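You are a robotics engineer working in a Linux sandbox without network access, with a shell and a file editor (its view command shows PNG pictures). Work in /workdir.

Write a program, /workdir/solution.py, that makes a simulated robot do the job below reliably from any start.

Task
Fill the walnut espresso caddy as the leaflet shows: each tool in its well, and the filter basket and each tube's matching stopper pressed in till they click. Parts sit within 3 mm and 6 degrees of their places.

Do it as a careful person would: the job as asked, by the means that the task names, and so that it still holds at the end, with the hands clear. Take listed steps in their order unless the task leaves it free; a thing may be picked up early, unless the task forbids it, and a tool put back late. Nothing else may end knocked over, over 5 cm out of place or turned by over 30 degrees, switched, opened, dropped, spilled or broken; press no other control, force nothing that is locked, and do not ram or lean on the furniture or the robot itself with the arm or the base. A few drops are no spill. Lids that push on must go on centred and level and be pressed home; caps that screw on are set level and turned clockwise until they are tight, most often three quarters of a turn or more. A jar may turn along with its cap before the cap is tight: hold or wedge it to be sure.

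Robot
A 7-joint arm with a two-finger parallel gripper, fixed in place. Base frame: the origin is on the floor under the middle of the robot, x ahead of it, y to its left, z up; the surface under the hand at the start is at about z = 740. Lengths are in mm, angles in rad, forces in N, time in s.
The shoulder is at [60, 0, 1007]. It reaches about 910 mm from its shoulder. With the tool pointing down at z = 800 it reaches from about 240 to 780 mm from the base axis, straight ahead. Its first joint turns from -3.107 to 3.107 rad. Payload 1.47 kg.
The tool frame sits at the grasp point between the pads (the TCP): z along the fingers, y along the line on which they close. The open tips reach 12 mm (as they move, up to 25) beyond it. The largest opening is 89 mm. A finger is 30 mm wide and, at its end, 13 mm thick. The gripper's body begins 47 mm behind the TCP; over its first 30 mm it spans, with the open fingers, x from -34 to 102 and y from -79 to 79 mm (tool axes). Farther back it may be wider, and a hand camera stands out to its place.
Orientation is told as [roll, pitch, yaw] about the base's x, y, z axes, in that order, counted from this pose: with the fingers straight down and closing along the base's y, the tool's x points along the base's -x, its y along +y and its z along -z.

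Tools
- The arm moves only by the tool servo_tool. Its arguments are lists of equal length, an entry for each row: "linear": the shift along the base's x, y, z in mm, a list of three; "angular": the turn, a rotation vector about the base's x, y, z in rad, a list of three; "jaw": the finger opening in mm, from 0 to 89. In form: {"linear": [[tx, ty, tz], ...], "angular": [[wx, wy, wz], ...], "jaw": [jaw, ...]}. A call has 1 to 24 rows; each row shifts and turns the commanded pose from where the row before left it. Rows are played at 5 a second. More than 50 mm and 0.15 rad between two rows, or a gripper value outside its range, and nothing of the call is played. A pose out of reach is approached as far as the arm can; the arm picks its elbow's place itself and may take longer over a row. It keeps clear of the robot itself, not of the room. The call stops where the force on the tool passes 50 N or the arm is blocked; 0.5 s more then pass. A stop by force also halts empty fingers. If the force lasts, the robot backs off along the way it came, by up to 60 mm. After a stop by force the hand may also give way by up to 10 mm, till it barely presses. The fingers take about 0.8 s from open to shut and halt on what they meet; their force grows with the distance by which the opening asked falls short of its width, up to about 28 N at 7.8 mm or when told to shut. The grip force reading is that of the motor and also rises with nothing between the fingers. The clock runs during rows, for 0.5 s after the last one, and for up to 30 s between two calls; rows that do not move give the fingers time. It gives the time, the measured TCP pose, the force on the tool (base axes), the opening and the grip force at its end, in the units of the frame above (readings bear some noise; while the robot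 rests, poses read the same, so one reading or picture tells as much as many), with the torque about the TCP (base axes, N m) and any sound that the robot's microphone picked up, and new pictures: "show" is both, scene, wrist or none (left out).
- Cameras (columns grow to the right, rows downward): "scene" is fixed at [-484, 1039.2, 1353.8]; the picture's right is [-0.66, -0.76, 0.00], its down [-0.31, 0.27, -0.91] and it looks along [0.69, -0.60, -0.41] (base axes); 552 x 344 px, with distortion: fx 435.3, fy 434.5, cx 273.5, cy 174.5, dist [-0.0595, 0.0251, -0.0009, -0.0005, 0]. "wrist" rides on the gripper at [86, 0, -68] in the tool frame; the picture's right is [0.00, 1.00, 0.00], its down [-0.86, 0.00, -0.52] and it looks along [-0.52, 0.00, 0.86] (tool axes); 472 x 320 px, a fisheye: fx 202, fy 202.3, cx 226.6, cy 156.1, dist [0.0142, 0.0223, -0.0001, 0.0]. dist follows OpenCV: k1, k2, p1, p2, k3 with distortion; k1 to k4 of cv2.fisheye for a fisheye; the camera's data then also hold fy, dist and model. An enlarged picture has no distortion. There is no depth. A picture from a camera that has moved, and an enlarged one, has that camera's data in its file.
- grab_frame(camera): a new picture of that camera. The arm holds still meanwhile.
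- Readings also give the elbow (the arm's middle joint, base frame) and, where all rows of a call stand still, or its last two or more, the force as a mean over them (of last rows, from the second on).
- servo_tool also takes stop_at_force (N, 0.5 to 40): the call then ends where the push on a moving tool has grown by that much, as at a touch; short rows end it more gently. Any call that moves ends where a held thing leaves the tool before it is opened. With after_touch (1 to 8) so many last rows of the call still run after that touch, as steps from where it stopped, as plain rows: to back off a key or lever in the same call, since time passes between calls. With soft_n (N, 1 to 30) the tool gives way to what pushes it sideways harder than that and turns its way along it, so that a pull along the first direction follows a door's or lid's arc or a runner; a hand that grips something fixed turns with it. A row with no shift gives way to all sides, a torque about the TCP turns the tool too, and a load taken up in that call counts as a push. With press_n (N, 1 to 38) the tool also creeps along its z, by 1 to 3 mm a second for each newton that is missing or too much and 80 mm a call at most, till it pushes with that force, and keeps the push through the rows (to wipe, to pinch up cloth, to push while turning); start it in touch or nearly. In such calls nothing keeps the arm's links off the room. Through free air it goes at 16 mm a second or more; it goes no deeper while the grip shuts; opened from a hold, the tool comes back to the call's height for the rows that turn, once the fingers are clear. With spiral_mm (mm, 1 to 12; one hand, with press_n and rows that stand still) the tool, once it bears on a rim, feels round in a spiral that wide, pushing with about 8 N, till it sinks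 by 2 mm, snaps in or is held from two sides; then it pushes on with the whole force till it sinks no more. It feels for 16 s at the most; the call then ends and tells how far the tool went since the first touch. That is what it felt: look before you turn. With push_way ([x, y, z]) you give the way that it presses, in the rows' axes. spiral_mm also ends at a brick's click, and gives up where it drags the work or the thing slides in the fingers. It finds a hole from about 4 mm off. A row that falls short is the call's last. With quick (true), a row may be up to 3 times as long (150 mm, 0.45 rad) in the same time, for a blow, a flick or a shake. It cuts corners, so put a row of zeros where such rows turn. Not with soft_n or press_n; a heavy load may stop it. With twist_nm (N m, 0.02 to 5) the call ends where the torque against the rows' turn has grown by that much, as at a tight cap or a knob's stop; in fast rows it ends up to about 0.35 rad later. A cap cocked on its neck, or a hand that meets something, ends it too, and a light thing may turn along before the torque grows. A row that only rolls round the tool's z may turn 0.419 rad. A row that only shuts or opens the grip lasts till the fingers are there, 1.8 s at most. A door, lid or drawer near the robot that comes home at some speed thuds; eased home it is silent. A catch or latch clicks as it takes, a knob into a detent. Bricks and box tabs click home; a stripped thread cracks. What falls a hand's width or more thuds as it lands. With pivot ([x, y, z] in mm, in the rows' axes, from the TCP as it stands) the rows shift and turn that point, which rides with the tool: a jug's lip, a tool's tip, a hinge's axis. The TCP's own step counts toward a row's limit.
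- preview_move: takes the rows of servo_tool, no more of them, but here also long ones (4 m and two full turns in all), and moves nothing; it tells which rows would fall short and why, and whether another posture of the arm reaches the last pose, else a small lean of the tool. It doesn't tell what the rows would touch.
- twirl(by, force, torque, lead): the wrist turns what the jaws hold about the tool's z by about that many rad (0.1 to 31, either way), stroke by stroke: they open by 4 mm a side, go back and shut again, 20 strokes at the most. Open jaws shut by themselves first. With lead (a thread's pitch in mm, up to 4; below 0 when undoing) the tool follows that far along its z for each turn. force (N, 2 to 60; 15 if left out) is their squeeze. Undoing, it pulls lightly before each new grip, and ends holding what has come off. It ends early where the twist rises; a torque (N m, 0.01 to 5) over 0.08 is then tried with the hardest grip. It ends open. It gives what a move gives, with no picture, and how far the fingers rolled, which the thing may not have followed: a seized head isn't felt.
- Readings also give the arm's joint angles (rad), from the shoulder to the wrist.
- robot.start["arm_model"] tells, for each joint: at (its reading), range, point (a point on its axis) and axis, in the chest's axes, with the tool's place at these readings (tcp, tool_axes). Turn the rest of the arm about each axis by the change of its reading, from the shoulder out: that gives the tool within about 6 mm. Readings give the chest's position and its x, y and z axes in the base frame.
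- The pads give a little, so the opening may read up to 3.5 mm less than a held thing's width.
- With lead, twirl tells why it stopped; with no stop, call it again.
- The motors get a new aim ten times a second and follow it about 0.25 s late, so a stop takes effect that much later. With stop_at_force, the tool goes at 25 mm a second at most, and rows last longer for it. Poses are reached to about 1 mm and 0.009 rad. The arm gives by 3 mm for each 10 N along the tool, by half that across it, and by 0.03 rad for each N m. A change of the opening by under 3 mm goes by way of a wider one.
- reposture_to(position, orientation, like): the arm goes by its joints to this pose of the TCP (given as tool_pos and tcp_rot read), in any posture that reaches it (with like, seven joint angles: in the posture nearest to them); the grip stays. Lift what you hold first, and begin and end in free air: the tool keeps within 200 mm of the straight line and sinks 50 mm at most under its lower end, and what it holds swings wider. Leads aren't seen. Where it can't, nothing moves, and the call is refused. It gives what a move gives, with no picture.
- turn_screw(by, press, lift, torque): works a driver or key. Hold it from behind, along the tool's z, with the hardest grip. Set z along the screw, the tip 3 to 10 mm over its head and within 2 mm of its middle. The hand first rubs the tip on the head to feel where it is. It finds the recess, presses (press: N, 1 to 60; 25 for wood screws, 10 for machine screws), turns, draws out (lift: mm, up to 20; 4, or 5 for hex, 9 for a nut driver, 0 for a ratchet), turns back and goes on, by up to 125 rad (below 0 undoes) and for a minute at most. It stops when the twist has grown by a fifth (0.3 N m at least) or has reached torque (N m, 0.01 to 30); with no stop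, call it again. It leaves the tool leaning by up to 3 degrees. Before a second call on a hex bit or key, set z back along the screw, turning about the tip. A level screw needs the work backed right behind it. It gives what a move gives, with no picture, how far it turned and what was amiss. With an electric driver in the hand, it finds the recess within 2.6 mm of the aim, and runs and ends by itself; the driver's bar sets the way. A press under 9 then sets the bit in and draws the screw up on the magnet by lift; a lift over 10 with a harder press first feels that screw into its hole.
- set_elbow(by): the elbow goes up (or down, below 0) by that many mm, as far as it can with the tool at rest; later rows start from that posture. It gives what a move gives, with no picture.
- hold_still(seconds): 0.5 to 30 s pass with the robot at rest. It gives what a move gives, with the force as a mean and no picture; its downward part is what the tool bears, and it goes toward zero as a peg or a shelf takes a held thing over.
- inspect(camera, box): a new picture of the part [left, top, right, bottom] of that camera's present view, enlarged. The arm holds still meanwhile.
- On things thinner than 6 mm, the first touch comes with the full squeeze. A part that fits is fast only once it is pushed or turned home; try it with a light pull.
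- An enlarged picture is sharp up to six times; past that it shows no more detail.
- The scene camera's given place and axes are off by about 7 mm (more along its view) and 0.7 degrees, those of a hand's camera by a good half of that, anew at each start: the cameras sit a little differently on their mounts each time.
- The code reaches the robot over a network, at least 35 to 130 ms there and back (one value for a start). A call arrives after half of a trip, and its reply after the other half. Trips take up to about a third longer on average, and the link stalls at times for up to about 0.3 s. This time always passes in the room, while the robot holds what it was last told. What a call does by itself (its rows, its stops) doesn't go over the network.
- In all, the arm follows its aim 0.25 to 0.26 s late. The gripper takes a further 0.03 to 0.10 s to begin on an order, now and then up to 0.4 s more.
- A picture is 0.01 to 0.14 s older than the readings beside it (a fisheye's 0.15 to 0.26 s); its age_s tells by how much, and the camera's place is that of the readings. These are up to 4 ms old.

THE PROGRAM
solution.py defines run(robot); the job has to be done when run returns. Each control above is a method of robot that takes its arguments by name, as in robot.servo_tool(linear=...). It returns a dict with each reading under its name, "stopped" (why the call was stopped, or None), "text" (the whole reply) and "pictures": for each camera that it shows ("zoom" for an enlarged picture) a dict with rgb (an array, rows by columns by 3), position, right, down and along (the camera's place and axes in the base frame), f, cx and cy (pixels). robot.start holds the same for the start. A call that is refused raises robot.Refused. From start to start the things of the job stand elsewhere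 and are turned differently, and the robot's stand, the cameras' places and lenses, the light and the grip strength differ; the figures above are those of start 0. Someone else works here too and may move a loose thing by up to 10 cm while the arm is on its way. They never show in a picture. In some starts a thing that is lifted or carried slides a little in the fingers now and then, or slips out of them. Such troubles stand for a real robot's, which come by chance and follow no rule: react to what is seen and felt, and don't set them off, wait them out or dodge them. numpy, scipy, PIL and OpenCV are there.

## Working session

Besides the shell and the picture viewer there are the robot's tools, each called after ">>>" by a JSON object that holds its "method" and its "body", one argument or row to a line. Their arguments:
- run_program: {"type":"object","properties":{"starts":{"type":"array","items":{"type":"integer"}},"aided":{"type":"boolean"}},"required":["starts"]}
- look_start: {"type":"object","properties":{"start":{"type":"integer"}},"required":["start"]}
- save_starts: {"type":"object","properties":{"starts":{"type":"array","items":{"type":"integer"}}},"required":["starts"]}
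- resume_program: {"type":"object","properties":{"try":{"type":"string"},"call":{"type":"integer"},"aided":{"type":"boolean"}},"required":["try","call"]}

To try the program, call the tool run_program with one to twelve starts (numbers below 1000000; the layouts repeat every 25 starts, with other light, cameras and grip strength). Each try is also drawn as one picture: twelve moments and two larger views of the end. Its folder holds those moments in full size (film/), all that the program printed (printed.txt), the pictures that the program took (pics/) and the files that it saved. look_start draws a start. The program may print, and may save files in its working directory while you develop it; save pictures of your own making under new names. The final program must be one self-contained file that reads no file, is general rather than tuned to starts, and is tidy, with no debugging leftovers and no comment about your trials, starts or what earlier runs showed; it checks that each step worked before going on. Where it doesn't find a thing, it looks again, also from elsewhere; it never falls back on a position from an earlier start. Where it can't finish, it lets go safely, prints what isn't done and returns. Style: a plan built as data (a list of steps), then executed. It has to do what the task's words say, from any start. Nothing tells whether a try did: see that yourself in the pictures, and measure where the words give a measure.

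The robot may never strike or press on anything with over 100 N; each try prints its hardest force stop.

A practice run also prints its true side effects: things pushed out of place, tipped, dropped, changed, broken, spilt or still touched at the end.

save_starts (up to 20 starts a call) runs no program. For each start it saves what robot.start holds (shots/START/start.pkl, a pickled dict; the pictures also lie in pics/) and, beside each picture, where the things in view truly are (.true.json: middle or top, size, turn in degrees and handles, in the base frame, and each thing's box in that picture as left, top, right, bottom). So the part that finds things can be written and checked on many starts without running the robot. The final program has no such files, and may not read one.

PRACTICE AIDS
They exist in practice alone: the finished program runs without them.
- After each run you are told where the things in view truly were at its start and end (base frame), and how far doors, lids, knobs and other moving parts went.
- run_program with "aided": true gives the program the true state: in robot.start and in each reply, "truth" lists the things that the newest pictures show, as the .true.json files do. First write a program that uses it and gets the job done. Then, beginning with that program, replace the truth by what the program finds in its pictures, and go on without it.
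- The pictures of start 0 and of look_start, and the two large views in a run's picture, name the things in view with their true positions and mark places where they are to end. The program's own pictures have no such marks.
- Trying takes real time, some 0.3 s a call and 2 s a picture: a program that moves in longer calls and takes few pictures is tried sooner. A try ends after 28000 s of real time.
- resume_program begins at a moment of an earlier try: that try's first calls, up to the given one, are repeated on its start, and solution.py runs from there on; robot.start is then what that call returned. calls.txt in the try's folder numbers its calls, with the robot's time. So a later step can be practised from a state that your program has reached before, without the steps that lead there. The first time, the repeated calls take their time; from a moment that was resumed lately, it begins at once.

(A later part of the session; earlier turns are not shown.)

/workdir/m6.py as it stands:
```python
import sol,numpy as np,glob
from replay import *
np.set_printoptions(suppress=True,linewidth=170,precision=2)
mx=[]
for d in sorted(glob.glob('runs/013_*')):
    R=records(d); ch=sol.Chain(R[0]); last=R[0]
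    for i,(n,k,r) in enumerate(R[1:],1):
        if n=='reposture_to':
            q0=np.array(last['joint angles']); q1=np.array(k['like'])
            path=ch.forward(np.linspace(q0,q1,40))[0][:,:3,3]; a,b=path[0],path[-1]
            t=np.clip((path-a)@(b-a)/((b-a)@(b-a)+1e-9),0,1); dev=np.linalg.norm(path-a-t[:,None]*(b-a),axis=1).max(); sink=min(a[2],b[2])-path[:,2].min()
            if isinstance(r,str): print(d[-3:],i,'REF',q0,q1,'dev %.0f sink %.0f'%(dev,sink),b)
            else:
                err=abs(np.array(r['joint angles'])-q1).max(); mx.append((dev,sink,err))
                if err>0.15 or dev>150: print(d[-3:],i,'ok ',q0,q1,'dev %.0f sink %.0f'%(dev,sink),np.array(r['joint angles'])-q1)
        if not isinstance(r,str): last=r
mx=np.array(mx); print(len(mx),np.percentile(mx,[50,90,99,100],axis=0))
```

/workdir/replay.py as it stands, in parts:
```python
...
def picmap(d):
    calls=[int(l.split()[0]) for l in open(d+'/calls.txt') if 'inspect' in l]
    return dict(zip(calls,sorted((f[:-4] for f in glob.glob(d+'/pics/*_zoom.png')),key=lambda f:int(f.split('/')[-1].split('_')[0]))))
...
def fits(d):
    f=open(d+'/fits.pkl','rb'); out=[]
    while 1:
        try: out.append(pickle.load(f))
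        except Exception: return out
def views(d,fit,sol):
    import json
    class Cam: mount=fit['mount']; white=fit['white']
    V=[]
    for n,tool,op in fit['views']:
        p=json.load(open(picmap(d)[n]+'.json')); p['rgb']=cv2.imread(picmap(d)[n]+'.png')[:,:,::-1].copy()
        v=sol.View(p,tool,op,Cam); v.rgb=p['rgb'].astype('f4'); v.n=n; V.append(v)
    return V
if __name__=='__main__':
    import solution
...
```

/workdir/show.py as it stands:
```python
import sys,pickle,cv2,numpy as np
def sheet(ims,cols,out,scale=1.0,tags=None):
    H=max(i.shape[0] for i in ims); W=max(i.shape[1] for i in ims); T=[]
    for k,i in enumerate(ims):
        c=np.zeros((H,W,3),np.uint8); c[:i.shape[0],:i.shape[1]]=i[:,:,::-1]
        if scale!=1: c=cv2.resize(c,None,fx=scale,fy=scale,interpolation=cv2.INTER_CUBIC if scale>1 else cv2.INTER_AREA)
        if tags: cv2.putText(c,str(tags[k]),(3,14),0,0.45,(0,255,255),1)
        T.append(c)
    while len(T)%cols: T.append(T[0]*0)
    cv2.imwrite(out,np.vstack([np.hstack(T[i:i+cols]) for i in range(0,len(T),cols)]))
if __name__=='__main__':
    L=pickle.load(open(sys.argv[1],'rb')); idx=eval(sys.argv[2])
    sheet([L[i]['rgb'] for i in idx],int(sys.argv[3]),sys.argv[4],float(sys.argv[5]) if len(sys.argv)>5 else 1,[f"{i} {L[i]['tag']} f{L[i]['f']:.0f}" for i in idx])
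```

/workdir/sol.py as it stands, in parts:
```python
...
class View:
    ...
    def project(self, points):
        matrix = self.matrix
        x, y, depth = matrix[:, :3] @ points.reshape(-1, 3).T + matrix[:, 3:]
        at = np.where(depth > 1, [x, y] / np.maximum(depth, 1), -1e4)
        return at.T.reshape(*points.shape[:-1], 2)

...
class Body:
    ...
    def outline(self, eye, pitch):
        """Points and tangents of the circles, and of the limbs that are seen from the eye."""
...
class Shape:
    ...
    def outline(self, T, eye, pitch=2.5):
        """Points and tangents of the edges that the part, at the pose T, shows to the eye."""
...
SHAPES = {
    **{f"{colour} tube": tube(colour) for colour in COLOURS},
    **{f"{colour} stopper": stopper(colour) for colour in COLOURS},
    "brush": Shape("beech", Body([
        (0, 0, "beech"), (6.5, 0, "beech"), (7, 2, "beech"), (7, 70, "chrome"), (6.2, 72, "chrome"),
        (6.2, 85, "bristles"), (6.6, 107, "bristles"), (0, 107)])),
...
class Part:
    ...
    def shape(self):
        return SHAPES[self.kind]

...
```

View /workdir/v/a.png

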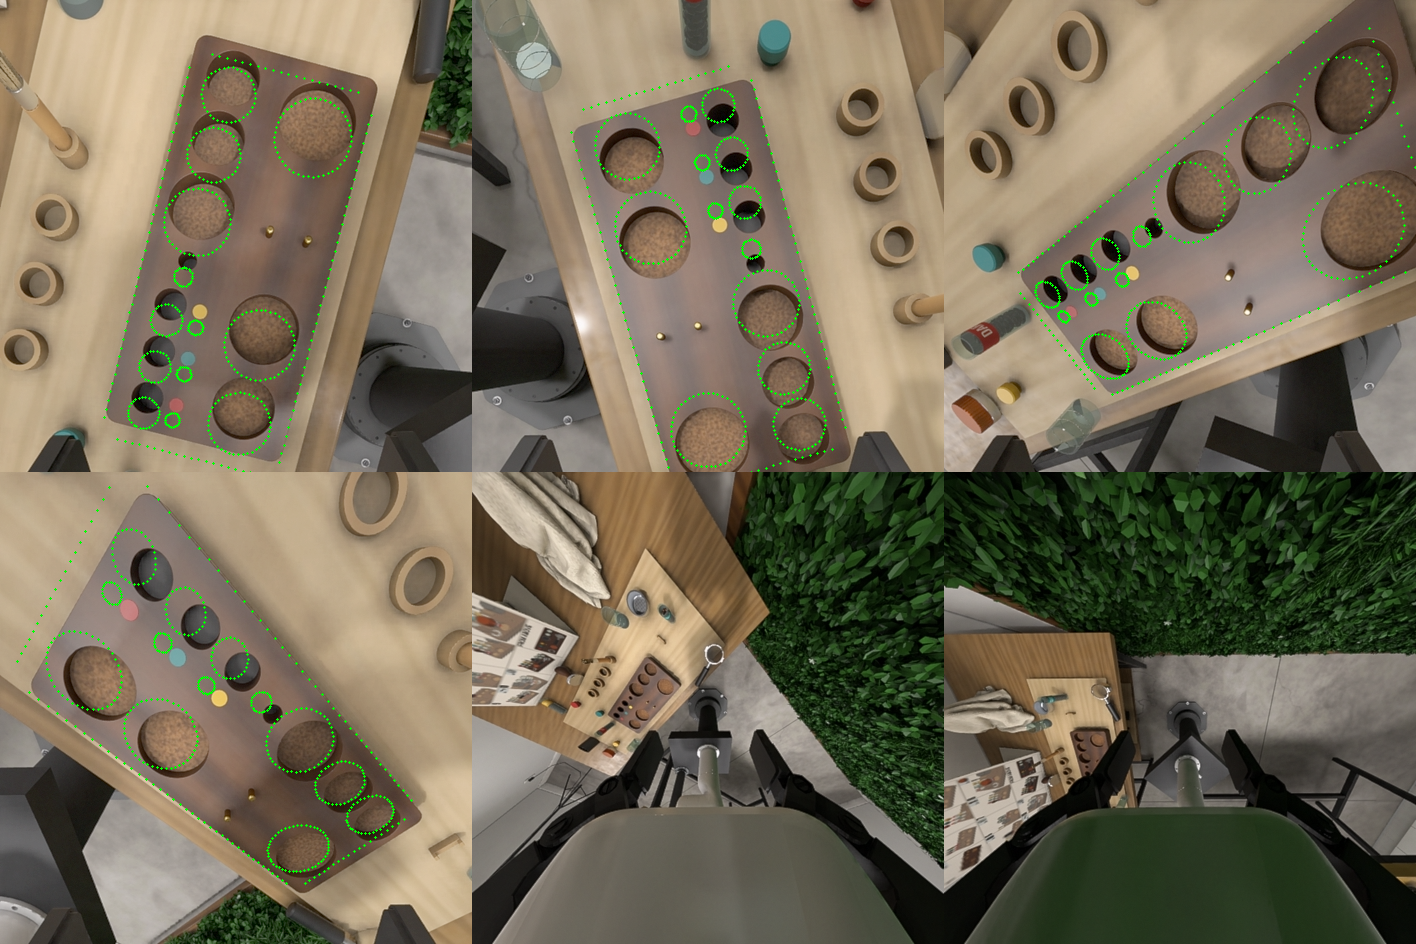

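```bash
cd /workdir; sed -i "s/if not isinstance(r,str): last=r/if not isinstance(r,str) and 'joint angles' in r: last=r/" m6.py; python3 m6.py; tail -4 runs/013_start220/calls.txt
```

```text
201 13 ok  [ 0.08  0.01  0.01  1.97  0.31  1.22 -0.24] [ 0.47  0.06 -0.    1.86 -0.11  1.27 -1.07] dev 4 sink 1 [-0.2   0.    0.21 -0.   -0.01  0.    0.01]
201 25 ok  [ 0.3  -0.18 -0.01  2.17  0.3   1.24 -1.92] [ 0.01 -0.   -0.    1.98  0.3   1.26 -1.93] dev 6 sink 0 [ 0.16  0.   -0.15 -0.    0.    0.    0.  ]
201 28 ok  [ 0.16 -0.01 -0.15  1.98  0.3   1.25 -1.93] [-0.1   0.06  0.    1.92  0.22  1.09 -2.05] dev 2 sink 0 [ 0.2   0.   -0.21 -0.    0.02  0.01 -0.01]
201 197 ok  [ 0.47  0.13 -0.02  1.96  0.14  1.07  1.42] [ 0.54  0.09 -0.    2.01 -0.14  1.05 -1.48] dev 2 sink 1 [-0.16 -0.    0.17  0.   -0.01  0.    0.01]
201 321 ok  [ 0.47  0.16  0.04  2.04 -0.03  0.95  1.31] [ 0.54  0.05 -0.    1.92 -0.13  1.17 -1.5 ] dev 2 sink 0 [-0.19 -0.    0.2   0.01 -0.01 -0.    0.01]
201 372 ok  [ 0.41  0.15 -0.04  1.9   0.14  1.12  1.35] [ 0.47  0.09 -0.    1.97 -0.14  1.07 -1.56] dev 2 sink 1 [-0.15 -0.    0.16  0.   -0.02  0.    0.01]
201 657 ok  [ 0.69 -0.22 -0.03  2.32 -0.14  1.06 -1.36] [1.13 0.05 0.   2.14 0.15 0.94 1.57] dev 18 sink 0 [-0.24 -0.    0.24  0.01 -0.01 -0.01  0.01]
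201 661 ok  [0.89 0.05 0.24 2.15 0.14 0.94 1.57] [ 1.23  0.04 -0.    2.15 -0.14  0.98 -1.3 ] dev 2 sink 2 [-0.39  0.    0.39  0.   -0.02  0.    0.01]
201 729 ok  [0.87 0.38 0.07 1.7  0.05 1.59 0.14] [ 1.02 -0.05  0.    2.26 -0.15  0.93 -1.51] dev 7 sink 3 [-0.17 -0.    0.17  0.    0.01 -0.   -0.01]
201 733 ok  [ 0.85 -0.05  0.17  2.26 -0.14  0.93 -1.51] [ 0.92  0.   -0.    2.2   0.15  0.96  1.36] dev 1 sink 1 [-0.19 -0.    0.19  0.    0.   -0.   -0.  ]
201 748 ok  [ 0.88 -0.15  0.1   2.39 -0.    0.81  0.2 ] [ 0.23  0.03 -0.    2.17 -0.01  0.93  1.02] dev 32 sink 0 [ 0.22 -0.   -0.22  0.    0.01 -0.   -0.01]
201 771 ok  [ 0.34  0.05 -0.1   2.08 -0.13  1.04 -1.26] [0.15 0.05 0.   2.09 0.15 0.99 1.64] dev 2 sink 1 [ 0.17 -0.   -0.17 -0.    0.01  0.   -0.01]
201 828 ok  [ 0.54 -0.17  0.06  2.21 -0.12  1.05 -1.96] [ 0.44 -0.06 -0.    2.08  0.13  1.14  1.43] dev 1 sink 1 [-0.16 -0.    0.15 -0.    0.01  0.   -0.01]
202 16 ok  [ 0.42  0.22  0.08  1.66 -0.13  1.32 -1.04] [ 0.97  0.08  0.    1.9   0.32  1.2  -1.76] dev 25 sink 0 [-0.22  0.    0.22  0.   -0.02 -0.01  0.01]
202 25 ok  [ 0.42 -0.02 -0.08  2.    0.31  1.22 -1.87] [ 0.08  0.03  0.    1.97  0.33  1.14 -1.62] dev 5 sink 0 [ 0.2   0.   -0.2  -0.    0.01  0.   -0.01]
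202 413 ok  [ 0.36  0.37 -0.03  1.65  0.14  1.15  1.31] [ 0.76 -0.05 -0.    2.22  0.14  1.01  1.21] dev 21 sink 0 [-0.19 -0.01  0.19  0.01  0.01 -0.01 -0.01]
202 417 ok  [ 0.58 -0.05  0.19  2.23  0.15  1.    1.2 ] [ 0.86 -0.05  0.    2.22 -0.14  1.01 -1.16] dev 2 sink 1 [-0.21 -0.    0.21  0.    0.02 -0.   -0.01]
202 422 ok  [ 0.65 -0.05  0.21  2.23 -0.12  1.01 -1.17] [ 0.81 -0.04  0.    2.29 -0.    0.89 -0.92] dev 1 sink 0 [-0.19  0.    0.19 -0.    0.01  0.   -0.01]
202 589 ok  [ 1.1   0.46  0.07  1.58 -0.04  1.1  -1.36] [ 0.48  0.05 -0.    2.14 -0.02  0.96 -1.08] dev 39 sink 0 [ 0.15 -0.   -0.15  0.    0.01 -0.   -0.01]
202 605 ok  [ 0.6   0.08 -0.12  2.15  0.01  0.93 -1.1 ] [0.43 0.04 0.   2.11 0.14 1.01 1.4 ] dev 0 sink 0 [ 0.17 -0.   -0.17 -0.    0.01  0.   -0.01]
202 714 ok  [ 0.17  0.31  0.    1.83 -0.    1.   -0.86] [ 0.63  0.01 -0.    2.02 -0.13  1.06 -1.93] dev 14 sink 0 [-0.21 -0.    0.22  0.   -0.01  0.    0.  ]
203 13 ok  [ 0.1  -0.01  0.    2.    0.3   1.22 -0.24] [ 0.47  0.04 -0.    1.89 -0.11  1.27 -1.06] dev 4 sink 1 [-0.19 -0.    0.19  0.   -0.01 -0.    0.  ]
203 175 ok  [ 0.91 -0.15  0.    2.37 -0.15  0.92 -1.61] [ 1.23  0.04 -0.    2.19 -0.57  1.25  2.29] dev 9 sink 7 [-0.32  0.    0.33 -0.   -0.01  0.01  0.01]
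203 721 ok  [ 0.18  0.39  0.03  1.59 -0.14  1.18 -1.31] [1.24 0.02 0.   2.13 0.13 1.03 1.16] dev 86 sink 0 [-0.22 -0.    0.22  0.   -0.01 -0.    0.01]
203 725 ok  [1.02 0.02 0.22 2.13 0.13 1.03 1.17] [ 1.33  0.04 -0.    2.12 -0.14  1.03 -1.22] dev 2 sink 1 [-0.34  0.    0.34 -0.   -0.01  0.    0.01]
203 730 ok  [ 0.99  0.04  0.34  2.11 -0.15  1.03 -1.2 ] [ 1.28  0.04 -0.    2.19 -0.    0.91 -1.78] dev 1 sink 0 [-0.34  0.    0.34  0.   -0.01 -0.01  0.01]
203 853 ok  [ 0.86 -0.04  0.    2.21  0.12  0.98 -1.54] [ 0.23  0.03 -0.    2.14 -0.    0.96  1.02] dev 26 sink 0 [ 0.23 -0.   -0.23  0.    0.01 -0.01 -0.01]
203 872 ok  [ 0.35  0.07 -0.11  2.03 -0.13  1.07 -1.27] [0.15 0.06 0.   2.05 0.13 1.08 1.13] dev 2 sink 1 [ 0.19  0.   -0.19 -0.    0.01  0.   -0.01]
203 930 ok  [ 0.31  0.04 -0.04  1.97 -0.09  1.05 -2.31] [ 0.   -0.04 -0.    2.1   0.33  1.02  0.14] dev 3 sink 0 [ 0.16 -0.   -0.16  0.   -0.   -0.01 -0.  ]
206 13 ok  [ 0.35 -0.27  0.04  2.28  0.34  1.11  0.02] [ 0.77 -0.03  0.    1.97 -0.09  1.29 -0.77] dev 2 sink 0 [-0.15  0.    0.15 -0.    0.    0.   -0.01]
206 31 ok  [ 0.17 -0.13 -0.08  2.12  0.22  1.15 -2.38] [-0.1   0.07  0.    1.91  0.22  1.09 -2.05] dev 4 sink 0 [ 0.17 -0.   -0.17  0.    0.01  0.   -0.01]
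206 52 ok  [ 1.09  0.38  0.1   1.59  0.28  0.95 -1.61] [ 1.27  0.   -0.    1.98  0.23  1.12 -2.25] dev 7 sink 0 [-0.16 -0.    0.16  0.   -0.   -0.    0.  ]
206 88 ok  [ 1.03  0.32  0.07  1.66  0.32  0.96 -1.71] [ 1.33  0.08  0.    1.95  0.4   1.01 -2.04] dev 8 sink 0 [-0.15  0.    0.16  0.   -0.01 -0.01  0.01]
206 206 ok  [0.68 0.07 0.09 2.03 0.13 1.08 1.23] [ 0.84  0.05 -0.    2.05 -0.13  1.09 -1.19] dev 2 sink 1 [-0.21  0.    0.21 -0.   -0.    0.    0.01]
206 443 ok  [0.49 0.11 0.02 2.12 0.01 0.9  1.22] [ 0.55  0.08 -0.    2.04 -0.14  1.03 -1.47] dev 1 sink 0 [-0.16  0.    0.17 -0.   -0.02  0.    0.02]
206 645 ok  [ 0.04  0.25 -0.    2.04  0.01  0.85 -0.68] [ 0.39  0.01  0.    2.35  0.    0.78 -0.66] dev 10 sink 0 [-0.17 -0.    0.17 -0.   -0.01  0.    0.01]
208 96 ok  [ 1.3   0.22  0.02  1.71 -0.18  1.07  1.68] [ 1.74 -0.04  0.    2.01 -0.22  1.11  2.12] dev 14 sink 0 [-0.24  0.    0.23 -0.    0.01  0.   -0.01]
208 123 ok  [ 0.78  0.16  0.02  1.77 -0.23  1.17  2.22] [ 1.04  0.08 -0.    1.88 -0.2   1.09  1.94] dev 4 sink 0 [-0.16  0.    0.17 -0.   -0.02  0.01  0.01]
208 349 ok  [0.74 0.04 0.11 2.19 0.34 0.78 0.41] [ 1.05  0.01 -0.    2.23 -0.31  0.71 -0.61] dev 7 sink 4 [-0.23 -0.    0.23 -0.   -0.01 -0.   -0.  ]
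208 445 ok  [ 1.53  0.3   0.07  1.7  -0.26  1.42 -0.66] [ 0.28  0.04 -0.    2.05 -0.    1.05  1.08] dev 86 sink 2 [ 0.17  0.   -0.18 -0.    0.01  0.   -0.01]
208 454 ok  [ 0.44  0.1  -0.16  2.12  0.02  0.92  1.06] [0.24 0.07 0.   2.02 0.13 1.09 1.22] dev 1 sink 0 [ 0.18 -0.   -0.18  0.    0.01  0.   -0.01]
208 505 ok  [ 0.94 -0.42 -0.01  2.49 -0.14  1.06 -1.62] [1.09 0.1  0.   2.07 0.15 0.97 1.53] dev 10 sink 0 [-0.15 -0.    0.16  0.   -0.02 -0.    0.01]
208 667 ok  [ 0.39 -0.21 -0.05  2.19 -0.24  1.14  2.29] [ 0.06  0.06 -0.    1.9  -0.21  1.1   2.  ] dev 7 sink 0 [ 0.19  0.   -0.2   0.    0.02 -0.   -0.01]
208 679 ok  [ 0.63  0.16  0.09  1.77 -0.23  1.15  2.13] [ 0.95  0.05 -0.    1.93 -0.2   1.06  1.84] dev 4 sink 0 [-0.22  0.    0.22 -0.   -0.01  0.    0.  ]
209 28 ok  [ 0.06 -0.09 -0.13  2.09  0.28  1.25 -2.  ] [-0.19 -0.01 -0.    2.01  0.22  1.08 -2.14] dev 2 sink 0 [ 0.18  0.   -0.18 -0.    0.    0.    0.  ]
209 248 ok  [ 0.49 -0.04  0.01  2.18 -0.14  1.   -1.52] [ 1.23 -0.01 -0.    2.22  0.14  0.98  1.15] dev 36 sink 0 [-0.42 -0.    0.42 -0.    0.    0.   -0.01]
209 252 ok  [ 0.8  -0.01  0.42  2.22  0.14  0.98  1.14] [ 1.34 -0.02  0.    2.22 -0.14  0.97 -1.19] dev 2 sink 1 [-0.49 -0.    0.49  0.    0.01 -0.   -0.01]
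209 257 ok  [ 0.85 -0.02  0.49  2.23 -0.13  0.97 -1.2 ] [ 1.29 -0.04  0.    2.28 -0.    0.9   1.78] dev 0 sink 0 [-0.17  0.    0.16 -0.    0.    0.   -0.01]
209 428 ok  [ 1.07 -0.1   0.08  2.3  -0.14  0.96 -1.39] [ 1.11 -0.07  0.    2.34 -0.    0.88  0.13] dev 0 sink 0 [-0.15  0.    0.15 -0.    0.01  0.   -0.02]
209 438 ok  [ 0.93 -0.14  0.17  2.25  0.03  1.04  0.1 ] [ 0.29  0.04  0.    2.04  0.    1.06 -1.79] dev 39 sink 0 [ 0.25 -0.   -0.25  0.01  0.01 -0.01 -0.  ]
209 443 ok  [ 0.51  0.04 -0.23  2.03  0.01  1.07 -1.8 ] [0.29 0.03 0.   2.04 0.01 1.08 1.08] dev 0 sink 0 [ 0.22 -0.   -0.22  0.    0.01  0.   -0.01]
209 565 ok  [ 0.17  0.14 -0.01  1.98  0.15  1.    1.66] [ 0.83 -0.01 -0.    2.2   0.14  0.99  1.27] dev 29 sink 0 [-0.34  0.    0.34 -0.    0.    0.   -0.  ]
209 569 ok  [ 0.49 -0.01  0.34  2.19  0.14  0.99  1.27] [ 0.9  -0.03  0.    2.23 -0.15  0.93 -1.62] dev 2 sink 1 [-0.36 -0.    0.36  0.    0.02 -0.   -0.01]
209 574 ok  [ 0.54 -0.04  0.36  2.23 -0.13  0.93 -1.64] [ 0.87  0.    0.    2.24 -0.    0.9   1.39] dev 0 sink 0 [-0.38  0.    0.38 -0.   -0.    0.    0.  ]
209 622 ok  [ 1.06 -0.43  0.06  2.72  0.03  0.85  1.96] [ 0.58 -0.26 -0.    2.58  0.    0.82 -2.29] dev 13 sink 0 [ 0.21 -0.07  0.01  0.06  0.01  0.01  1.82]
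209 653 ok  [ 0.91 -0.36  0.05  2.69  0.02  0.81  2.11] [ 0.58 -0.24 -0.    2.58  0.    0.81 -0.98] dev 6 sink 0 [ 0.32 -0.12  0.04  0.11  0.02  0.    3.04]
209 779 ok  [ 0.56  0.66  0.04  1.15 -0.14  1.05  0.38] [-0.67 -0.64  0.    2.27 -0.04  1.22  0.13] dev 156 sink 0 [ 0.03 -0.   -0.02 -0.   -0.01  0.    0.01]
209 791 ok  [-2.25 -0.21 -0.04  2.21  0.08  1.05  2.37] [-2.31  0.04  0.    1.9   0.09  1.28  0.8 ] dev 1 sink 0 [ 0.18  0.   -0.19 -0.    0.01  0.    0.  ]
209 794 REF [-2.13  0.05 -0.18  1.9   0.1   1.28  0.79] [ 0.67 -0.64 -0.    2.27  0.04  1.22 -0.13] dev 380 sink 0 [ 337.    226.04 1115.5 ]
209 795 REF [-2.13  0.05 -0.18  1.9   0.1   1.28  0.79] [ 0.94  0.17 -0.    1.98 -0.03  0.99  1.73] dev 503 sink 0 [364.41 405.07 917.34]
209 806 ok  [-2.06  0.13 -0.25  2.06  0.14  1.05  0.75] [-2.25  0.07 -0.    2.13 -0.15  0.93 -1.63] dev 3 sink 0 [ 0.22  0.   -0.23  0.    0.02 -0.   -0.01]
209 814 ok  [-2.18  0.09 -0.15  2.09  0.16  0.99  1.25] [ 1.27 -0.2   0.    2.17 -0.07  1.23  2.34] dev 520 sink 0 [-0.09 -0.    0.08  0.    0.01 -0.   -0.01]
209 826 ok  [ 0.34 -0.19 -0.02  2.2  -0.24  1.1   2.27] [ 0.05  0.08 -0.    1.91 -0.21  1.06  2.  ] dev 7 sink 0 [ 0.16  0.   -0.16  0.    0.02 -0.   -0.01]
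209 910 ok  [ 0.44 -0.26 -0.01  2.26 -0.23  1.13  2.38] [ 0.13 -0.02  0.    2.03 -0.22  1.07  2.08] dev 7 sink 0 [ 0.17 -0.   -0.17 -0.   -0.    0.    0.  ]
212 28 ok  [ 0.49 -0.21 -0.03  2.22  0.21  1.05 -2.01] [ 0.16  0.02  0.    1.95  0.23  1.15 -2.31] dev 7 sink 0 [ 0.2   0.   -0.2   0.    0.01 -0.   -0.01]
212 80 ok  [1.17 0.04 0.01 2.11 0.14 0.99 1.62] [ 1.25  0.07 -0.    2.06 -0.14  1.04 -1.3 ] dev 2 sink 1 [-0.18  0.    0.18 -0.   -0.01  0.    0.01]
212 363 ok  [ 0.66 -0.05 -0.01  2.11  0.32  0.99  0.26] [ 0.95 -0.04  0.    2.09 -0.32  1.01 -0.24] dev 10 sink 7 [-0.17 -0.    0.16 -0.    0.01  0.   -0.01]
212 587 ok  [ 0.45  0.29 -0.05  1.76  0.15  1.11  1.39] [1.18 0.04 0.   2.11 0.15 0.99 1.62] dev 40 sink 0 [-0.21 -0.    0.22  0.   -0.01 -0.    0.01]
212 721 ok  [ 1.19  0.15  0.05  2.02 -0.05  0.9   0.48] [ 0.57 -0.    0.    2.18 -0.    0.96  1.35] dev 28 sink 0 [ 0.27 -0.   -0.27  0.   -0.   -0.    0.  ]
212 730 ok  [ 0.81  0.02 -0.24  2.21  0.01  0.91  1.35] [ 0.58  0.01 -0.    2.13 -0.14  1.01 -1.44] dev 0 sink 0 [ 0.15 -0.   -0.15  0.    0.   -0.   -0.  ]
212 785 ok  [ 0.38  0.09  0.05  2.13 -0.    0.92 -0.63] [ 0.94  0.01 -0.    2.   -0.14  1.12 -1.62] dev 14 sink 0 [-0.33 -0.    0.34  0.   -0.   -0.   -0.  ]
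212 788 ok  [ 0.6   0.01  0.34  2.01 -0.14  1.11 -1.62] [ 0.79 -0.02 -0.    2.04  0.13  1.09  1.78] dev 2 sink 2 [-0.29 -0.    0.29  0.    0.01 -0.   -0.01]
212 791 ok  [ 0.5  -0.02  0.29  2.04  0.14  1.09  1.77] [ 0.59  0.02 -0.    2.   -0.13  1.07 -1.97] dev 4 sink 1 [-0.21 -0.    0.21  0.   -0.   -0.    0.  ]
213 46 ok  [-0.63  0.04  0.12  1.97  0.32  1.15 -1.69] [-0.22 -0.02 -0.    2.04  0.33  1.13 -1.67] dev 5 sink 0 [-0.25 -0.    0.25  0.    0.   -0.   -0.  ]
213 49 ok  [-0.47 -0.03  0.25  2.04  0.34  1.13 -1.67] [ 0.03  0.01  0.    2.04  0.41  1.09 -2.28] dev 4 sink 0 [-0.36  0.    0.36 -0.   -0.   -0.    0.  ]
213 52 ok  [-0.33  0.01  0.36  2.04  0.4   1.09 -2.28] [ 0.09  0.01 -0.    2.13 -0.14  1.02 -1.4 ] dev 6 sink 0 [-0.37  0.    0.37  0.   -0.   -0.    0.  ]
213 56 ok  [-0.28  0.01  0.37  2.13 -0.14  1.02 -1.4 ] [ 0.04 -0.   -0.    2.14  0.15  1.    1.53] dev 2 sink 1 [-0.3 -0.   0.3  0.  -0.   0.   0. ]
213 68 ok  [ 0.37 -0.13 -0.1   2.27 -0.15  1.04 -1.22] [-0.2  -0.04  0.    2.17 -0.13  1.05 -1.18] dev 12 sink 0 [ 0.21  0.   -0.2   0.   -0.01  0.    0.01]
213 72 ok  [ 0.01 -0.04 -0.21  2.17 -0.14  1.05 -1.17] [-0.26 -0.05 -0.    2.18  0.14  1.04  1.24] dev 2 sink 1 [ 0.19 -0.   -0.18  0.01 -0.01 -0.01  0.01]
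213 80 ok  [-0.42  0.05 -0.06  2.14 -0.3   0.77 -0.58] [-0.65  0.06  0.    2.12  0.32  0.8   0.5 ] dev 6 sink 4 [ 0.16 -0.   -0.16  0.    0.01  0.   -0.01]
213 88 ok  [-0.11 -0.    0.15  2.15  0.14  1.    1.53] [ 0.09  0.01 -0.    2.13 -0.14  1.02 -1.4 ] dev 2 sink 1 [-0.17 -0.    0.16  0.   -0.   -0.    0.  ]
213 337 ok  [-0.41  0.05 -0.07  2.13 -0.3   0.78 -0.58] [-0.65  0.06  0.    2.12  0.32  0.8   0.5 ] dev 6 sink 4 [ 0.17 -0.   -0.17  0.    0.02 -0.   -0.01]
213 401 ok  [-0.55  0.11 -0.16  2.08  0.13  1.11  0.53] [-0.68 -0.04 -0.    2.2   0.14  1.01  1.33] dev 1 sink 0 [ 0.17 -0.   -0.17  0.   -0.01 -0.    0.  ]
213 405 ok  [-0.51 -0.04 -0.17  2.2   0.13  1.01  1.34] [-0.63 -0.05  0.    2.21 -0.15  0.97 -1.59] dev 2 sink 1 [ 0.22 -0.   -0.22  0.   -0.01 -0.    0.01]
213 679 ok  [-0.78 -0.   -0.1   2.15 -0.14  1.02 -1.33] [-0.91  0.02  0.    2.21  0.    0.91  1.7 ] dev 0 sink 0 [ 0.17 -0.   -0.18  0.    0.   -0.   -0.  ]
213 694 ok  [-0.54 -0.11  0.08  2.22 -0.41  1.06  2.4 ] [-0.87 -0.05 -0.    2.07  0.13  1.16  1.18] dev 7 sink 0 [ 0.19  0.   -0.19 -0.   -0.01 -0.    0.01]
216 22 ok  [ 0.52 -0.17 -0.    2.15  0.29  1.26 -1.95] [ 0.18 -0.08 -0.    2.05  0.29  1.29 -2.01] dev 6 sink 0 [ 0.18 -0.   -0.17  0.01 -0.01 -0.01  0.01]
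216 25 ok  [ 0.36 -0.08 -0.17  2.05  0.28  1.28 -2.  ] [-0.08  0.03  0.    1.95  0.32  1.21 -1.77] dev 5 sink 0 [ 0.29  0.   -0.29 -0.    0.01  0.01 -0.  ]
216 356 ok  [ 0.39  0.07  0.13  1.89 -0.14  1.18 -1.52] [0.73 0.04 0.   2.15 0.14 0.99 1.17] dev 8 sink 0 [-0.19  0.    0.19 -0.   -0.01  0.    0.01]
216 360 ok  [0.54 0.04 0.2  2.15 0.13 0.99 1.19] [ 0.81  0.03 -0.    2.17 -0.14  0.99 -1.21] dev 2 sink 1 [-0.28  0.01  0.28 -0.01 -0.01  0.01  0.  ]
216 365 ok  [ 0.53  0.03  0.28  2.16 -0.15  0.99 -1.2 ] [ 0.77  0.03 -0.    2.2  -0.    0.91 -1.55] dev 1 sink 0 [-0.27 -0.    0.27  0.   -0.   -0.    0.01]
216 632 ok  [ 0.18  0.38  0.04  1.61 -0.15  1.18 -1.3 ] [ 1.1  -0.03 -0.    2.2   0.15  0.96  1.54] dev 69 sink 0 [-0.23  0.    0.23 -0.    0.01  0.   -0.  ]
216 636 ok  [ 0.87 -0.02  0.23  2.2   0.15  0.96  1.54] [ 1.19 -0.02  0.    2.2  -0.14  0.99 -1.35] dev 2 sink 1 [-0.29 -0.    0.29  0.    0.01  0.   -0.01]
216 661 ok  [ 1.02 -0.03  0.08  2.21  0.15  0.95  1.54] [1.23 0.08 0.   2.13 0.15 0.92 1.66] dev 1 sink 0 [-0.15  0.01  0.15 -0.   -0.02  0.    0.02]
216 698 ok  [0.86 0.07 0.   2.07 0.14 1.03 1.31] [ 0.9   0.09 -0.    2.14 -0.    0.92 -1.68] dev 1 sink 0 [-0.17  0.    0.18 -0.   -0.02  0.    0.02]
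216 752 REF [ 1.7   0.44  0.    1.92 -0.51  1.49  2.66] [ 1.27  0.53 -0.03  1.82 -0.76  1.36 -0.72] dev 15 sink 1 [358.2  390.38 845.49]
216 754 REF [ 1.7   0.44 -0.    1.92 -0.52  1.49  2.66] [ 1.27  0.53 -0.03  1.82 -0.76  1.36 -0.72] dev 15 sink 1 [358.2  390.38 844.79]
216 850 ok  [ 0.94 -0.33  0.01  2.56  0.01  0.91 -1.58] [ 0.33 -0.02  0.    2.26 -0.01  0.91 -1.23] dev 23 sink 0 [ 0.18  0.   -0.18 -0.   -0.    0.   -0.  ]
216 882 ok  [ 0.87  0.36 -0.02  1.72  0.01  1.06  1.45] [ 0.34 -0.04  0.    2.24 -0.02  0.95  1.92] dev 25 sink 0 [ 0.2  -0.   -0.2  -0.   -0.02  0.    0.01]
216 901 ok  [ 0.52 -0.01 -0.18  2.27 -0.01  0.89  1.92] [ 0.29 -0.05 -0.    2.19  0.14  1.04  1.26] dev 1 sink 0 [ 0.21 -0.   -0.2   0.   -0.02  0.    0.01]
218 13 ok  [ 0.12 -0.11  0.05  2.1   0.32  1.19 -0.18] [ 0.56 -0.01  0.    1.95 -0.11  1.27 -0.97] dev 4 sink 1 [-0.24  0.    0.24 -0.   -0.    0.    0.  ]
218 16 ok  [ 0.32 -0.01  0.24  1.94 -0.11  1.27 -0.97] [ 1.18 -0.05 -0.    2.05  0.23  1.13 -2.34] dev 31 sink 0 [-0.21  0.    0.2  -0.    0.01  0.01 -0.01]
218 113 ok  [ 0.24  0.75  0.    1.04 -0.01  1.18  0.04] [ 0.59  0.05  0.    2.01  0.19  1.11 -1.85] dev 35 sink 0 [-0.16 -0.    0.17  0.   -0.01 -0.    0.01]
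218 136 ok  [0.53 0.05 0.11 2.07 0.14 1.01 1.62] [ 0.71  0.06 -0.    2.05 -0.14  1.06 -1.31] dev 2 sink 1 [-0.23  0.    0.23  0.   -0.02  0.    0.01]
218 172 ok  [ 0.74  0.07 -0.12  2.04 -0.13  1.04 -1.41] [0.56 0.07 0.   2.04 0.14 1.03 1.53] dev 2 sink 1 [ 0.17  0.   -0.18  0.    0.01  0.   -0.01]
218 586 ok  [ 0.61 -0.2   0.07  2.31  0.15  1.08  1.13] [ 1.22 -0.08 -0.    2.3   0.14  0.97  1.14] dev 15 sink 0 [-0.18 -0.    0.18  0.    0.02 -0.   -0.01]
218 590 ok  [ 1.04 -0.09  0.17  2.3   0.16  0.97  1.12] [ 1.29 -0.09  0.    2.31 -0.14  0.96 -1.24] dev 2 sink 1 [-0.18 -0.    0.17  0.    0.02 -0.   -0.02]
218 595 ok  [ 1.11 -0.1   0.18  2.31 -0.13  0.96 -1.25] [ 1.25 -0.09 -0.    2.35  0.    0.88  1.63] dev 0 sink 0 [-0.19 -0.    0.19 -0.    0.02  0.   -0.01]
219 482 ok  [ 1.21  0.01 -0.02  2.21  0.15  0.91  1.62] [ 1.3   0.07 -0.    2.12 -0.14  0.99 -1.24] dev 2 sink 1 [-0.16  0.    0.17  0.   -0.02  0.    0.01]
219 486 ok  [ 1.14  0.07  0.17  2.12 -0.16  0.99 -1.22] [ 1.3   0.08 -0.    2.12 -0.14  0.99 -1.24] dev 0 sink 0 [-0.16  0.    0.17 -0.   -0.02  0.    0.01]
219 514 ok  [1.14 0.06 0.04 2.13 0.13 1.   1.11] [ 1.3   0.08 -0.    2.12 -0.14  0.99 -1.24] dev 1 sink 1 [-0.21  0.    0.22 -0.   -0.03  0.    0.02]
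219 518 ok  [ 1.09  0.08  0.22  2.11 -0.17  0.99 -1.22] [ 1.3   0.08 -0.    2.11 -0.14  0.99 -1.24] dev 0 sink 0 [-0.21  0.    0.22 -0.   -0.03  0.    0.02]
219 613 ok  [ 0.36  0.06 -0.03  2.14  0.34  0.8   0.41] [ 1.07 -0.03 -0.    2.21  0.15  0.96  1.51] dev 32 sink 0 [-0.35 -0.01  0.35  0.01  0.02 -0.   -0.02]
219 617 ok  [ 0.72 -0.03  0.35  2.21  0.16  0.97  1.5 ] [ 1.17  0.01 -0.    2.16 -0.14  0.99 -1.36] dev 1 sink 1 [-0.41  0.    0.41 -0.    0.   -0.   -0.01]
219 622 ok  [ 0.76  0.01  0.41  2.16 -0.14  0.99 -1.37] [1.12 0.02 0.   2.22 0.   0.9  2.  ] dev 1 sink 0 [-0.38  0.    0.39 -0.   -0.01  0.    0.01]
219 711 ok  [ 1.47  0.38  0.02  1.68 -0.2   1.25 -0.79] [ 0.69 -0.02 -0.    2.21  0.    0.96 -0.87] dev 37 sink 0 [ 0.19  0.   -0.19 -0.01 -0.    0.01 -0.  ]
219 782 REF [-0.64 -0.21 -0.06  1.82  0.    1.44 -0.18] [-1.34 -0.77 -0.04  2.77  0.43  0.89 -0.79] dev 16 sink 0 [ 183.87 -299.69  978.1 ]
219 783 REF [-0.64 -0.21 -0.06  1.82  0.    1.44 -0.18] [1.09 0.44 0.   1.74 0.   0.96 0.29] dev 213 sink 0 [325.96 508.8  871.56]
219 802 ok  [-0.55  0.01 -0.08  2.21 -0.15  0.92 -1.59] [ 1.11 -0.16 -0.01  2.24  0.37  0.88 -1.76] dev 189 sink 0 [-0.07  0.    0.07  0.    0.02  0.   -0.01]
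219 850 ok  [ 0.5  -0.21 -0.03  2.22  0.21  1.05 -2.  ] [ 0.17  0.01  0.    1.97  0.23  1.14 -2.3 ] dev 7 sink 0 [ 0.2 -0.  -0.2  0.   0.  -0.  -0. ]
219 914 ok  [ 0.42 -0.15 -0.05  2.15  0.21  1.08 -2.11] [ 0.13 -0.03 -0.    2.03  0.2   1.03 -1.81] dev 5 sink 0 [ 0.16  0.   -0.15 -0.   -0.   -0.    0.  ]
219 978 ok  [1.17 0.06 0.01 2.13 0.13 1.   1.11] [ 1.29  0.07 -0.    2.12 -0.14  0.99 -1.25] dev 1 sink 1 [-0.19 -0.    0.19  0.   -0.01  0.    0.01]
219 1002 ok  [1.16 0.06 0.02 2.13 0.13 1.   1.1 ] [ 1.3   0.07 -0.    2.12 -0.14  0.99 -1.24] dev 1 sink 1 [-0.2  -0.    0.2   0.   -0.02  0.    0.02]
219 1006 ok  [ 1.1   0.07  0.2   2.12 -0.16  0.99 -1.22] [ 1.3   0.07 -0.    2.12 -0.14  0.99 -1.24] dev 0 sink 0 [-0.2  -0.    0.2   0.   -0.02  0.    0.02]
219 1034 ok  [1.13 0.06 0.06 2.13 0.13 1.   1.11] [ 1.3   0.07 -0.    2.12 -0.14  0.99 -1.24] dev 1 sink 1 [-0.23 -0.    0.23  0.   -0.02  0.    0.01]
219 1038 ok  [ 1.07  0.07  0.23  2.12 -0.16  0.99 -1.23] [ 1.3   0.07 -0.    2.12 -0.14  0.99 -1.24] dev 0 sink 0 [-0.23  0.    0.23 -0.   -0.02  0.    0.01]
219 1042 ok  [ 1.07  0.07  0.23  2.12 -0.16  0.99 -1.23] [1.18 0.06 0.   2.13 0.13 1.   1.11] dev 2 sink 1 [-0.16 -0.    0.16  0.   -0.02  0.    0.01]
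219 1090 ok  [1.1  0.06 0.08 2.13 0.12 1.   1.11] [ 1.5   0.06 -0.    1.93 -0.2   1.05  1.88] dev 5 sink 0 [-0.22  0.01  0.22 -0.01 -0.01  0.01  0.01]
220 13 ok  [ 0.38 -0.28  0.05  2.29  0.34  1.1   0.06] [ 0.81 -0.02  0.    1.96 -0.09  1.29 -0.73] dev 2 sink 0 [-0.18  0.    0.18 -0.    0.    0.   -0.  ]
220 19 REF [-0.64 -0.63 -0.02  2.25 -0.05  1.24  0.14] [-1.2  -0.86  0.03  2.74 -0.45  1.48  2.05] dev 33 sink 0 [  36.84 -215.67  974.28]
1743 [[  3.58   0.     0.04]
 [ 24.8    1.79   0.12]
 [ 81.53  18.81   0.3 ]
 [519.58  58.05   3.04]]
15 29.9 s inspect
16 33.0 s reposture_to
17 34.1 s hold_still
18 34.2 s inspect
```

```bash
cd /workdir; t(){ awk -v a=$2 -v b=$3 '$1>=a && $1<=b' runs/013_start$1/trace.txt | cut -c1-5,16-150; echo; }; t 209 610 700; grep -n "brush" runs/013_start201/trace.txt | head -3 >/dev/null; t 201 305 400
```

```text
 610   seek tamper 2 [-295.2  -90.   -29.6] t0.2 c0.59 e0.65 | next 99 c0.56 e0.14
 610   plan b0 tilt 0 tight 0.2 [ 0.  0. 78.]
 615   recheck tamper 1 c0.56 e0.68 [-0.1  0.9 -1.6] t0.3
 620    held c0.35 e0.61 dmid [-0.2 -0.8 -0. ] drot [-0.  -0.2 -0. ] w 33.6
 622    STOP reposture_to the held thing left the tool; the commanded pose is now the measured one
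 622 TROUBLE the held thing left the tool; the commanded pose is now the measured one
 624   release [-205.2  -47.8  -29.4] t0.3
 633   seek tamper 2 [-249.9  -63.5  -30.1] t0.1 c0.56 e0.71 | next 4 c0.50 e0.56
 641   seek tamper 2 [-249.8  -64.2  -29.5] t0.2 c0.55 e0.64 | next 70 c0.36 e0.15
 641   plan b0 tilt 0 tight 0.2 [ 0.   0.  73.5]
 646   recheck tamper 1 c0.59 e0.68 [-0.1  1.  -2. ] t0.4
 651    held c0.41 e0.63 dmid [-0.3 -0.7 -0.1] drot [-0.3  0.2  0. ] w 33.6
 653    STOP reposture_to the held thing left the tool; the commanded pose is now the measured one
 653 TROUBLE the held thing left the tool; the commanded pose is now the measured one
 655   release [-247.5  -63.6  -29.4] t0.5
 664   seek tamper 2 [-250.6  -68.1  -29.4] t0.1 c0.58 e0.65 | next 95 c0.49 e0.17
 664   plan b0 tilt 0 tight 0.2 [ 0.   0.  67.5]
 669   recheck tamper 1 c0.56 e0.65 [-1.1 -0.1 -2.2] t0.3
 674    held c0.36 e0.63 dmid [-0.4 -0.5  0.6] drot [-0.1  0.4  0. ] w 33.5
 679    held c0.28 e0.65 dmid [0.  0.3 0.2] drot [-1.3 -0.5 -0. ] w 33.1
 679    caddy 1 [ 0.8 -4.2 -0.8] yaw -0.04 sup 0.65
 685    align [-0.1  0.1 -0. ] [ 0.1 -0.1  0.2]
 686    insert True [-0.5  0.1  0.9] tilt 1 F [ 0.1 -0.6 -0.7]
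 687   release [-124.  -35.  -12.] t0.0
 696    caddy 2 [0.6 0.9 0.1] yaw 0.07 sup 0.75
 696   recheck tamper 2 c0.01 e0.69 [0.2 0.4 1.1] t0.3
 696 SEATED tamper

 308    held c0.07 e0.70 dmid [-0.5 -0.   0.4] drot [ 0.2 -0.4  0. ] w 26.8
 308    caddy 1 [0.1 0.5 0. ] yaw 0.02 sup 0.81
 317    align [-0.5 -0.3 -0.4] [-0.1  0.4  0.3]
 318    HEARD snap
 318    insert True [0.4 0.8 0.6] tilt 1 F [ 0.1 -0.1  1.2]
 319   release [-55.  45.  52.] t0.0
 328    caddy 2 [-0.1 -0.2 -0.2] yaw -0.07 sup 0.81
 328   recheck yellow stopper 2 c0.24 e0.78 [-0.7  0.3  1. ] t0.3
 328 SEATED yellow stopper
 336   seek brush 2 [ 55.1 167.4 -29.2] t0.6 c0.38 e0.67 | next 9 c0.25 e0.59
 336   plan b0 tilt 0 tight 0.2 [ 0.  0. 73.]
 340   recheck brush 1 c0.32 e0.61 [ 0.3  0.4 -0.3] t0.3
 345    held c0.68 e0.76 dmid [-0.1 -0.2  0.5] drot [ 0.2  0.  -0. ] w 14.0
 350    held c0.42 e0.65 dmid [-0.6  0.2 12.5] drot [ 0.7 -6.9  0. ] w 14.0
 355    held c0.15 e0.56 dmid [ 0.6 -0.1 -0.6] drot [-0.2  1.9 -0. ] w 14.0
 355    caddy 1 [ 0.2 -0.1  0.3] yaw -0.15 sup 0.84
 364    align [-0.8 -0.6 -0.2] [ 0.3  0.1 -0. ]
 365    insert True [ 1.1 -1.  11.7] tilt 5 F [-0.1 -0.4  0.5]
 366   release [-17.  40. -24.] t0.0
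 375    caddy 2 [-0.2  0.3 -0.2] yaw 0.13 sup 0.80
 375   recheck brush 2 c-0.70 e0.30 [-0.8 -1.2  1. ] t1.2
 375   seek brush 2 [-21.   40.6   2.9] t85.9 c-0.10 e0.80 | next 144 c-0.27 e0.69
 383   seek brush 2 [-19.6  40.4   6.4] t89.3 c-0.05 e0.70 | next 6 c-0.12 e0.64
 383 TROUBLE there is no place to take it to
 391   seek brush 2 [-19.7  40.3   7.3] t89.3 c-0.02 e0.76 | next 6 c-0.11 e0.63
 391   plan b60 tilt 29 tight 1.4 [22.9  0.  53.2]
 396   recheck brush 1 c-0.22 e0.72 [-2.3 -0.1  2.4] t0.1
```

```bash
cd /workdir; cat > m1.py <<'E'
# m1.py RUNDIR "[call,...]" [cols] : overlays of the (last) part fit made at these calls
import sys,sol,numpy as np,cv2
from replay import *
from show import sheet
def draw(v,shape,T,k=2,size=460,pad=60):
    im=cv2.resize(np.clip(255*(v.rgb/255)**0.7,0,255).astype('u1'),None,fx=k,fy=k,interpolation=cv2.INTER_CUBIC)
    P,_=shape.outline(T,v.eye); U=(v.project(P)+0.5)*k-0.5
    for u in U:
        if abs(u).max()<5000: cv2.circle(im,(int(round(u[0])),int(round(u[1]))),1,(0,255,0),-1)
    m=(U.min(0)+U.max(0))/2; h=np.ptp(U,axis=0).max()/2+pad
    lo=np.clip(m-h,0,im.shape[0]-50).astype(int); hi=np.maximum(m+h,lo+50).astype(int); im=im[lo[1]:hi[1],lo[0]:hi[0]]
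    s=size/max(im.shape[:2]); im=cv2.resize(im,None,fx=s,fy=s,interpolation=cv2.INTER_AREA if s<1 else cv2.INTER_CUBIC)
    cv2.putText(im,str(v.n),(3,14),0,0.5,(255,255,0)); return im
if __name__=='__main__':
    ims=[]
    for s,calls in eval(sys.argv[1]):
        d=glob.glob(f'runs/*_start{s}')[-1]; F=fits(d)
        for c in calls:
            name=None
            if isinstance(c,tuple): c,name=c
            fs=[f for f in F if f['kind']!='caddy' and c in [v[0] for v in f['views']] and name in (None,f['name'])]
            if not fs: im=cv2.imread(picmap(d)[c]+'.png')[:,:,::-1].copy(); cv2.putText(im,str(c),(3,14),0,0.5,(255,255,0)); ims.append(im); continue
            f=fs[0]; v=[v for v in views(d,f,sol) if v.n==c][0]
            ims.append(draw(v,sol.SHAPES[f['name']],f['T']))
    sheet(ims,int(sys.argv[2]) if len(sys.argv)>2 else 3,'v/a.png')
E
python3 m1.py "[(201,[345,350,355]),(203,[])]"; grep -h "caddy [0-9]" runs/013_start209/trace.txt | cut -c1-5,16-80 | head -32 | paste - - ; for s in 203 216 219; do grep -A9 "seek brush 2" runs/013_start$s/trace.txt | cut -c1-5,16-120| head -14; echo; done
```

```text
  15    caddy 4 [ 0.5  5.9 -1. ] yaw -0.79 sup 0.77	 149    caddy 1 [-0.4 -1.5  0.2] yaw 0.03 sup 0.88
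 166    caddy 2 [-0.2 -0.1 -0.1] yaw 0.11 sup 0.76	 189    caddy 1 [-0.1  0.6  0.1] yaw -0.12 sup 0.87
 209    caddy 2 [-0.1 -0.2 -0. ] yaw 0.13 sup 0.74	 232    caddy 1 [ 0.4 -0.2 -0.4] yaw -0.10 sup 0.69
 247    caddy 2 [-0.5  0.5  0.3] yaw 0.02 sup 0.76	 270    caddy 1 [ 1.1 -1.6 -0.4] yaw -0.05 sup 0.77
 290    caddy 2 [-0.8  0.9  0.4] yaw 0.21 sup 0.78	 313    caddy 1 [ 0.2 -0.4 -0.4] yaw -0.28 sup 0.76
 333    caddy 2 [-0.3  0.7  0.3] yaw 0.20 sup 0.72	 356    caddy 1 [ 0.5  0.1 -0.6] yaw -0.22 sup 0.73
 376    caddy 2 [-0.3  0.4  0.5] yaw 0.18 sup 0.73	 398    caddy 1 [-0.4  0.9  0.5] yaw -0.09 sup 0.83
 418    caddy 2 [ 0.2 -0.2 -0.1] yaw 0.08 sup 0.79	 446    caddy 1 [-0.   0.7  0.4] yaw -0.03 sup 0.79
 466    caddy 2 [-0.1 -0.1 -0.3] yaw -0.10 sup 0.75	 544    caddy 1 [0.2 1.2 0.5] yaw 0.05 sup 0.79
 564    caddy 2 [-0.3 -0.5 -0.4] yaw -0.01 sup 0.76	 587    caddy 1 [-0.   0.7  0.2] yaw 0.17 sup 0.77
 602    caddy 2 [ 0.1 -0.1  0.1] yaw -0.16 sup 0.76	 679    caddy 1 [ 0.8 -4.2 -0.8] yaw -0.04 sup 0.65
 696    caddy 2 [0.6 0.9 0.1] yaw 0.07 sup 0.75	 719    caddy 1 [-0.5  0.1  0.3] yaw -0.04 sup 0.72
 739    caddy 2 [ 0.3  1.  -0.1] yaw 0.08 sup 0.75	 762    caddy 1 [-0.5  2.4 -0. ] yaw -0.33 sup 0.00
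 778    caddy 4 [-4.   1.   0.8] yaw 0.03 sup 0.09	 793    caddy 4 [-2.4 -0.1  0.5] yaw 1.32 sup 0.08
 897    caddy 4 [-0.6  0.5  0. ] yaw 0.45 sup 0.49	
 446   seek brush 2 [ 55.7 166.4 -29.9] t0.2 c0.34 e0.69 | next 146 c-0.05 e0.70
 446   plan b0 tilt 0 tight 0.2 [ 0.  0. 73.]
 450   recheck brush 1 c0.36 e0.62 [ 0.2 -0.2 -1.5] t1.3
 455    held c0.64 e0.73 dmid [ 0.  -0.1 14.6] drot [-0.4 -9.1 -0. ] w 13.6
 460    held c0.39 e0.56 dmid [ 0.1 -0.1 -0.9] drot [-0.1  2.  -0. ] w 13.6
 460    caddy 1 [-0.6 -0.6  0.1] yaw -0.15 sup 0.82
 462    align [0.  0.2 1.2] [ 0.1  0.1 -0. ]
 463    insert True [ 0.7 -0.3 11. ] tilt 7 F [-0.6 -0.4  1.1]
 464   release [-17.  40. -24.] t0.0
 473    caddy 2 [ 0.6  0.5 -0.4] yaw 0.07 sup 0.77
--
 473   seek brush 2 [-19.4  41.2   2.9] t86.1 c-0.08 e0.84 | next 144 c-0.22 e0.74
 481   seek brush 2 [-18.7  40.4   6.2] t89.1 c0.04 e0.76 | next 10 c-0.05 e0.67
 481 TROUBLE there is no place to take it to

  75   seek brush 2 [ 55.2 166.7 -30.1] t0.7 c0.42 e0.69 | next 145 c-0.02 e0.69
  83   seek red tube 2 [-379.3  101.7  -30.2] t0.0 c0.35 e0.73 | next 87 c-0.10 e0.60
  83   plan b0 tilt 0 tight 0.2 [ 0.   0.  88.4]
  88   recheck red tube 1 c0.53 e0.76 [0.  0.9 1.1] t0.1
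  93    held c0.45 e0.72 dmid [ 0.9 -0.  -2.7] drot [ 0.3 -0.3  0. ] w 24.7
  98    held c0.59 e0.59 dmid [0.2 0.1 4.3] drot [-0.2  0.8  0. ] w 24.7
 103    held c0.55 e0.69 dmid [ 0.2  0.1 -0.3] drot [-0.  -0.1  0. ] w 24.7
 103    caddy 1 [ 0.  -0.6  0.1] yaw 0.06 sup 0.60
 111    align [ 0.1 -0.  -0.1] [ 0.1 -0.3 -0. ]
 112    insert True [ 0.1 -0.   1.1] tilt 0 F [-0.7  1.   1.7]
--
 406   seek brush 2 [ 54.8 167.1 -29.7] t0.3 c0.43 e0.66 | next 9 c0.31 e0.56
 406   plan b0 tilt 0 tight 0.2 [ 0.  0. 73.]
 410   recheck brush 1 c0.35 e0.57 [-0.5 -0.4  0.3] t0.8

  91   seek brush 2 [ 52.9 167.9 -29. ] t0.1 c0.36 e0.71 | next 8 c0.27 e0.62
  99   seek red tube 2 [ 32.4 227.7 -29.2] t89.9 c0.69 e0.90 | next 11 c0.01 e0.63
  99   plan b105 tilt 15 tight 0.6 [21.6  0.  38.2]
 104   recheck red tube 1 c0.68 e0.81 [ 0.6  0.3 -0.2] t0.3
 109    held c0.57 e0.69 dmid [-0.2 -0.5  1. ] drot [-0.2  0.1  0.8] w 24.7
 114    held c0.65 e0.68 dmid [-0.  -0.1 -0.1] drot [ 0.  0. -0.] w 24.7
 117   release [-285.3   25.4  -17.3] t90.0
 126   seek red tube 2 [-285.    25.8  -17.1] t89.6 c0.59 e0.82 | next 6 c0.20 e0.48
 126   plan b50 tilt 40 tight 0.8 [-18.7   0.   77.7]
 132   recheck red tube 1 c0.58 e0.86 [-0.7  0.5  0.1] t0.2
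--
 432   seek brush 2 [ 54.  168.6 -29.2] t0.1 c0.39 e0.70 | next 9 c0.22 e0.61
 432   plan b0 tilt 0 tight 0.2 [ 0.  0. 73.]
 436   recheck brush 1 c0.35 e0.60 [ 0.1 -0.4 -1.8] t1.1
```

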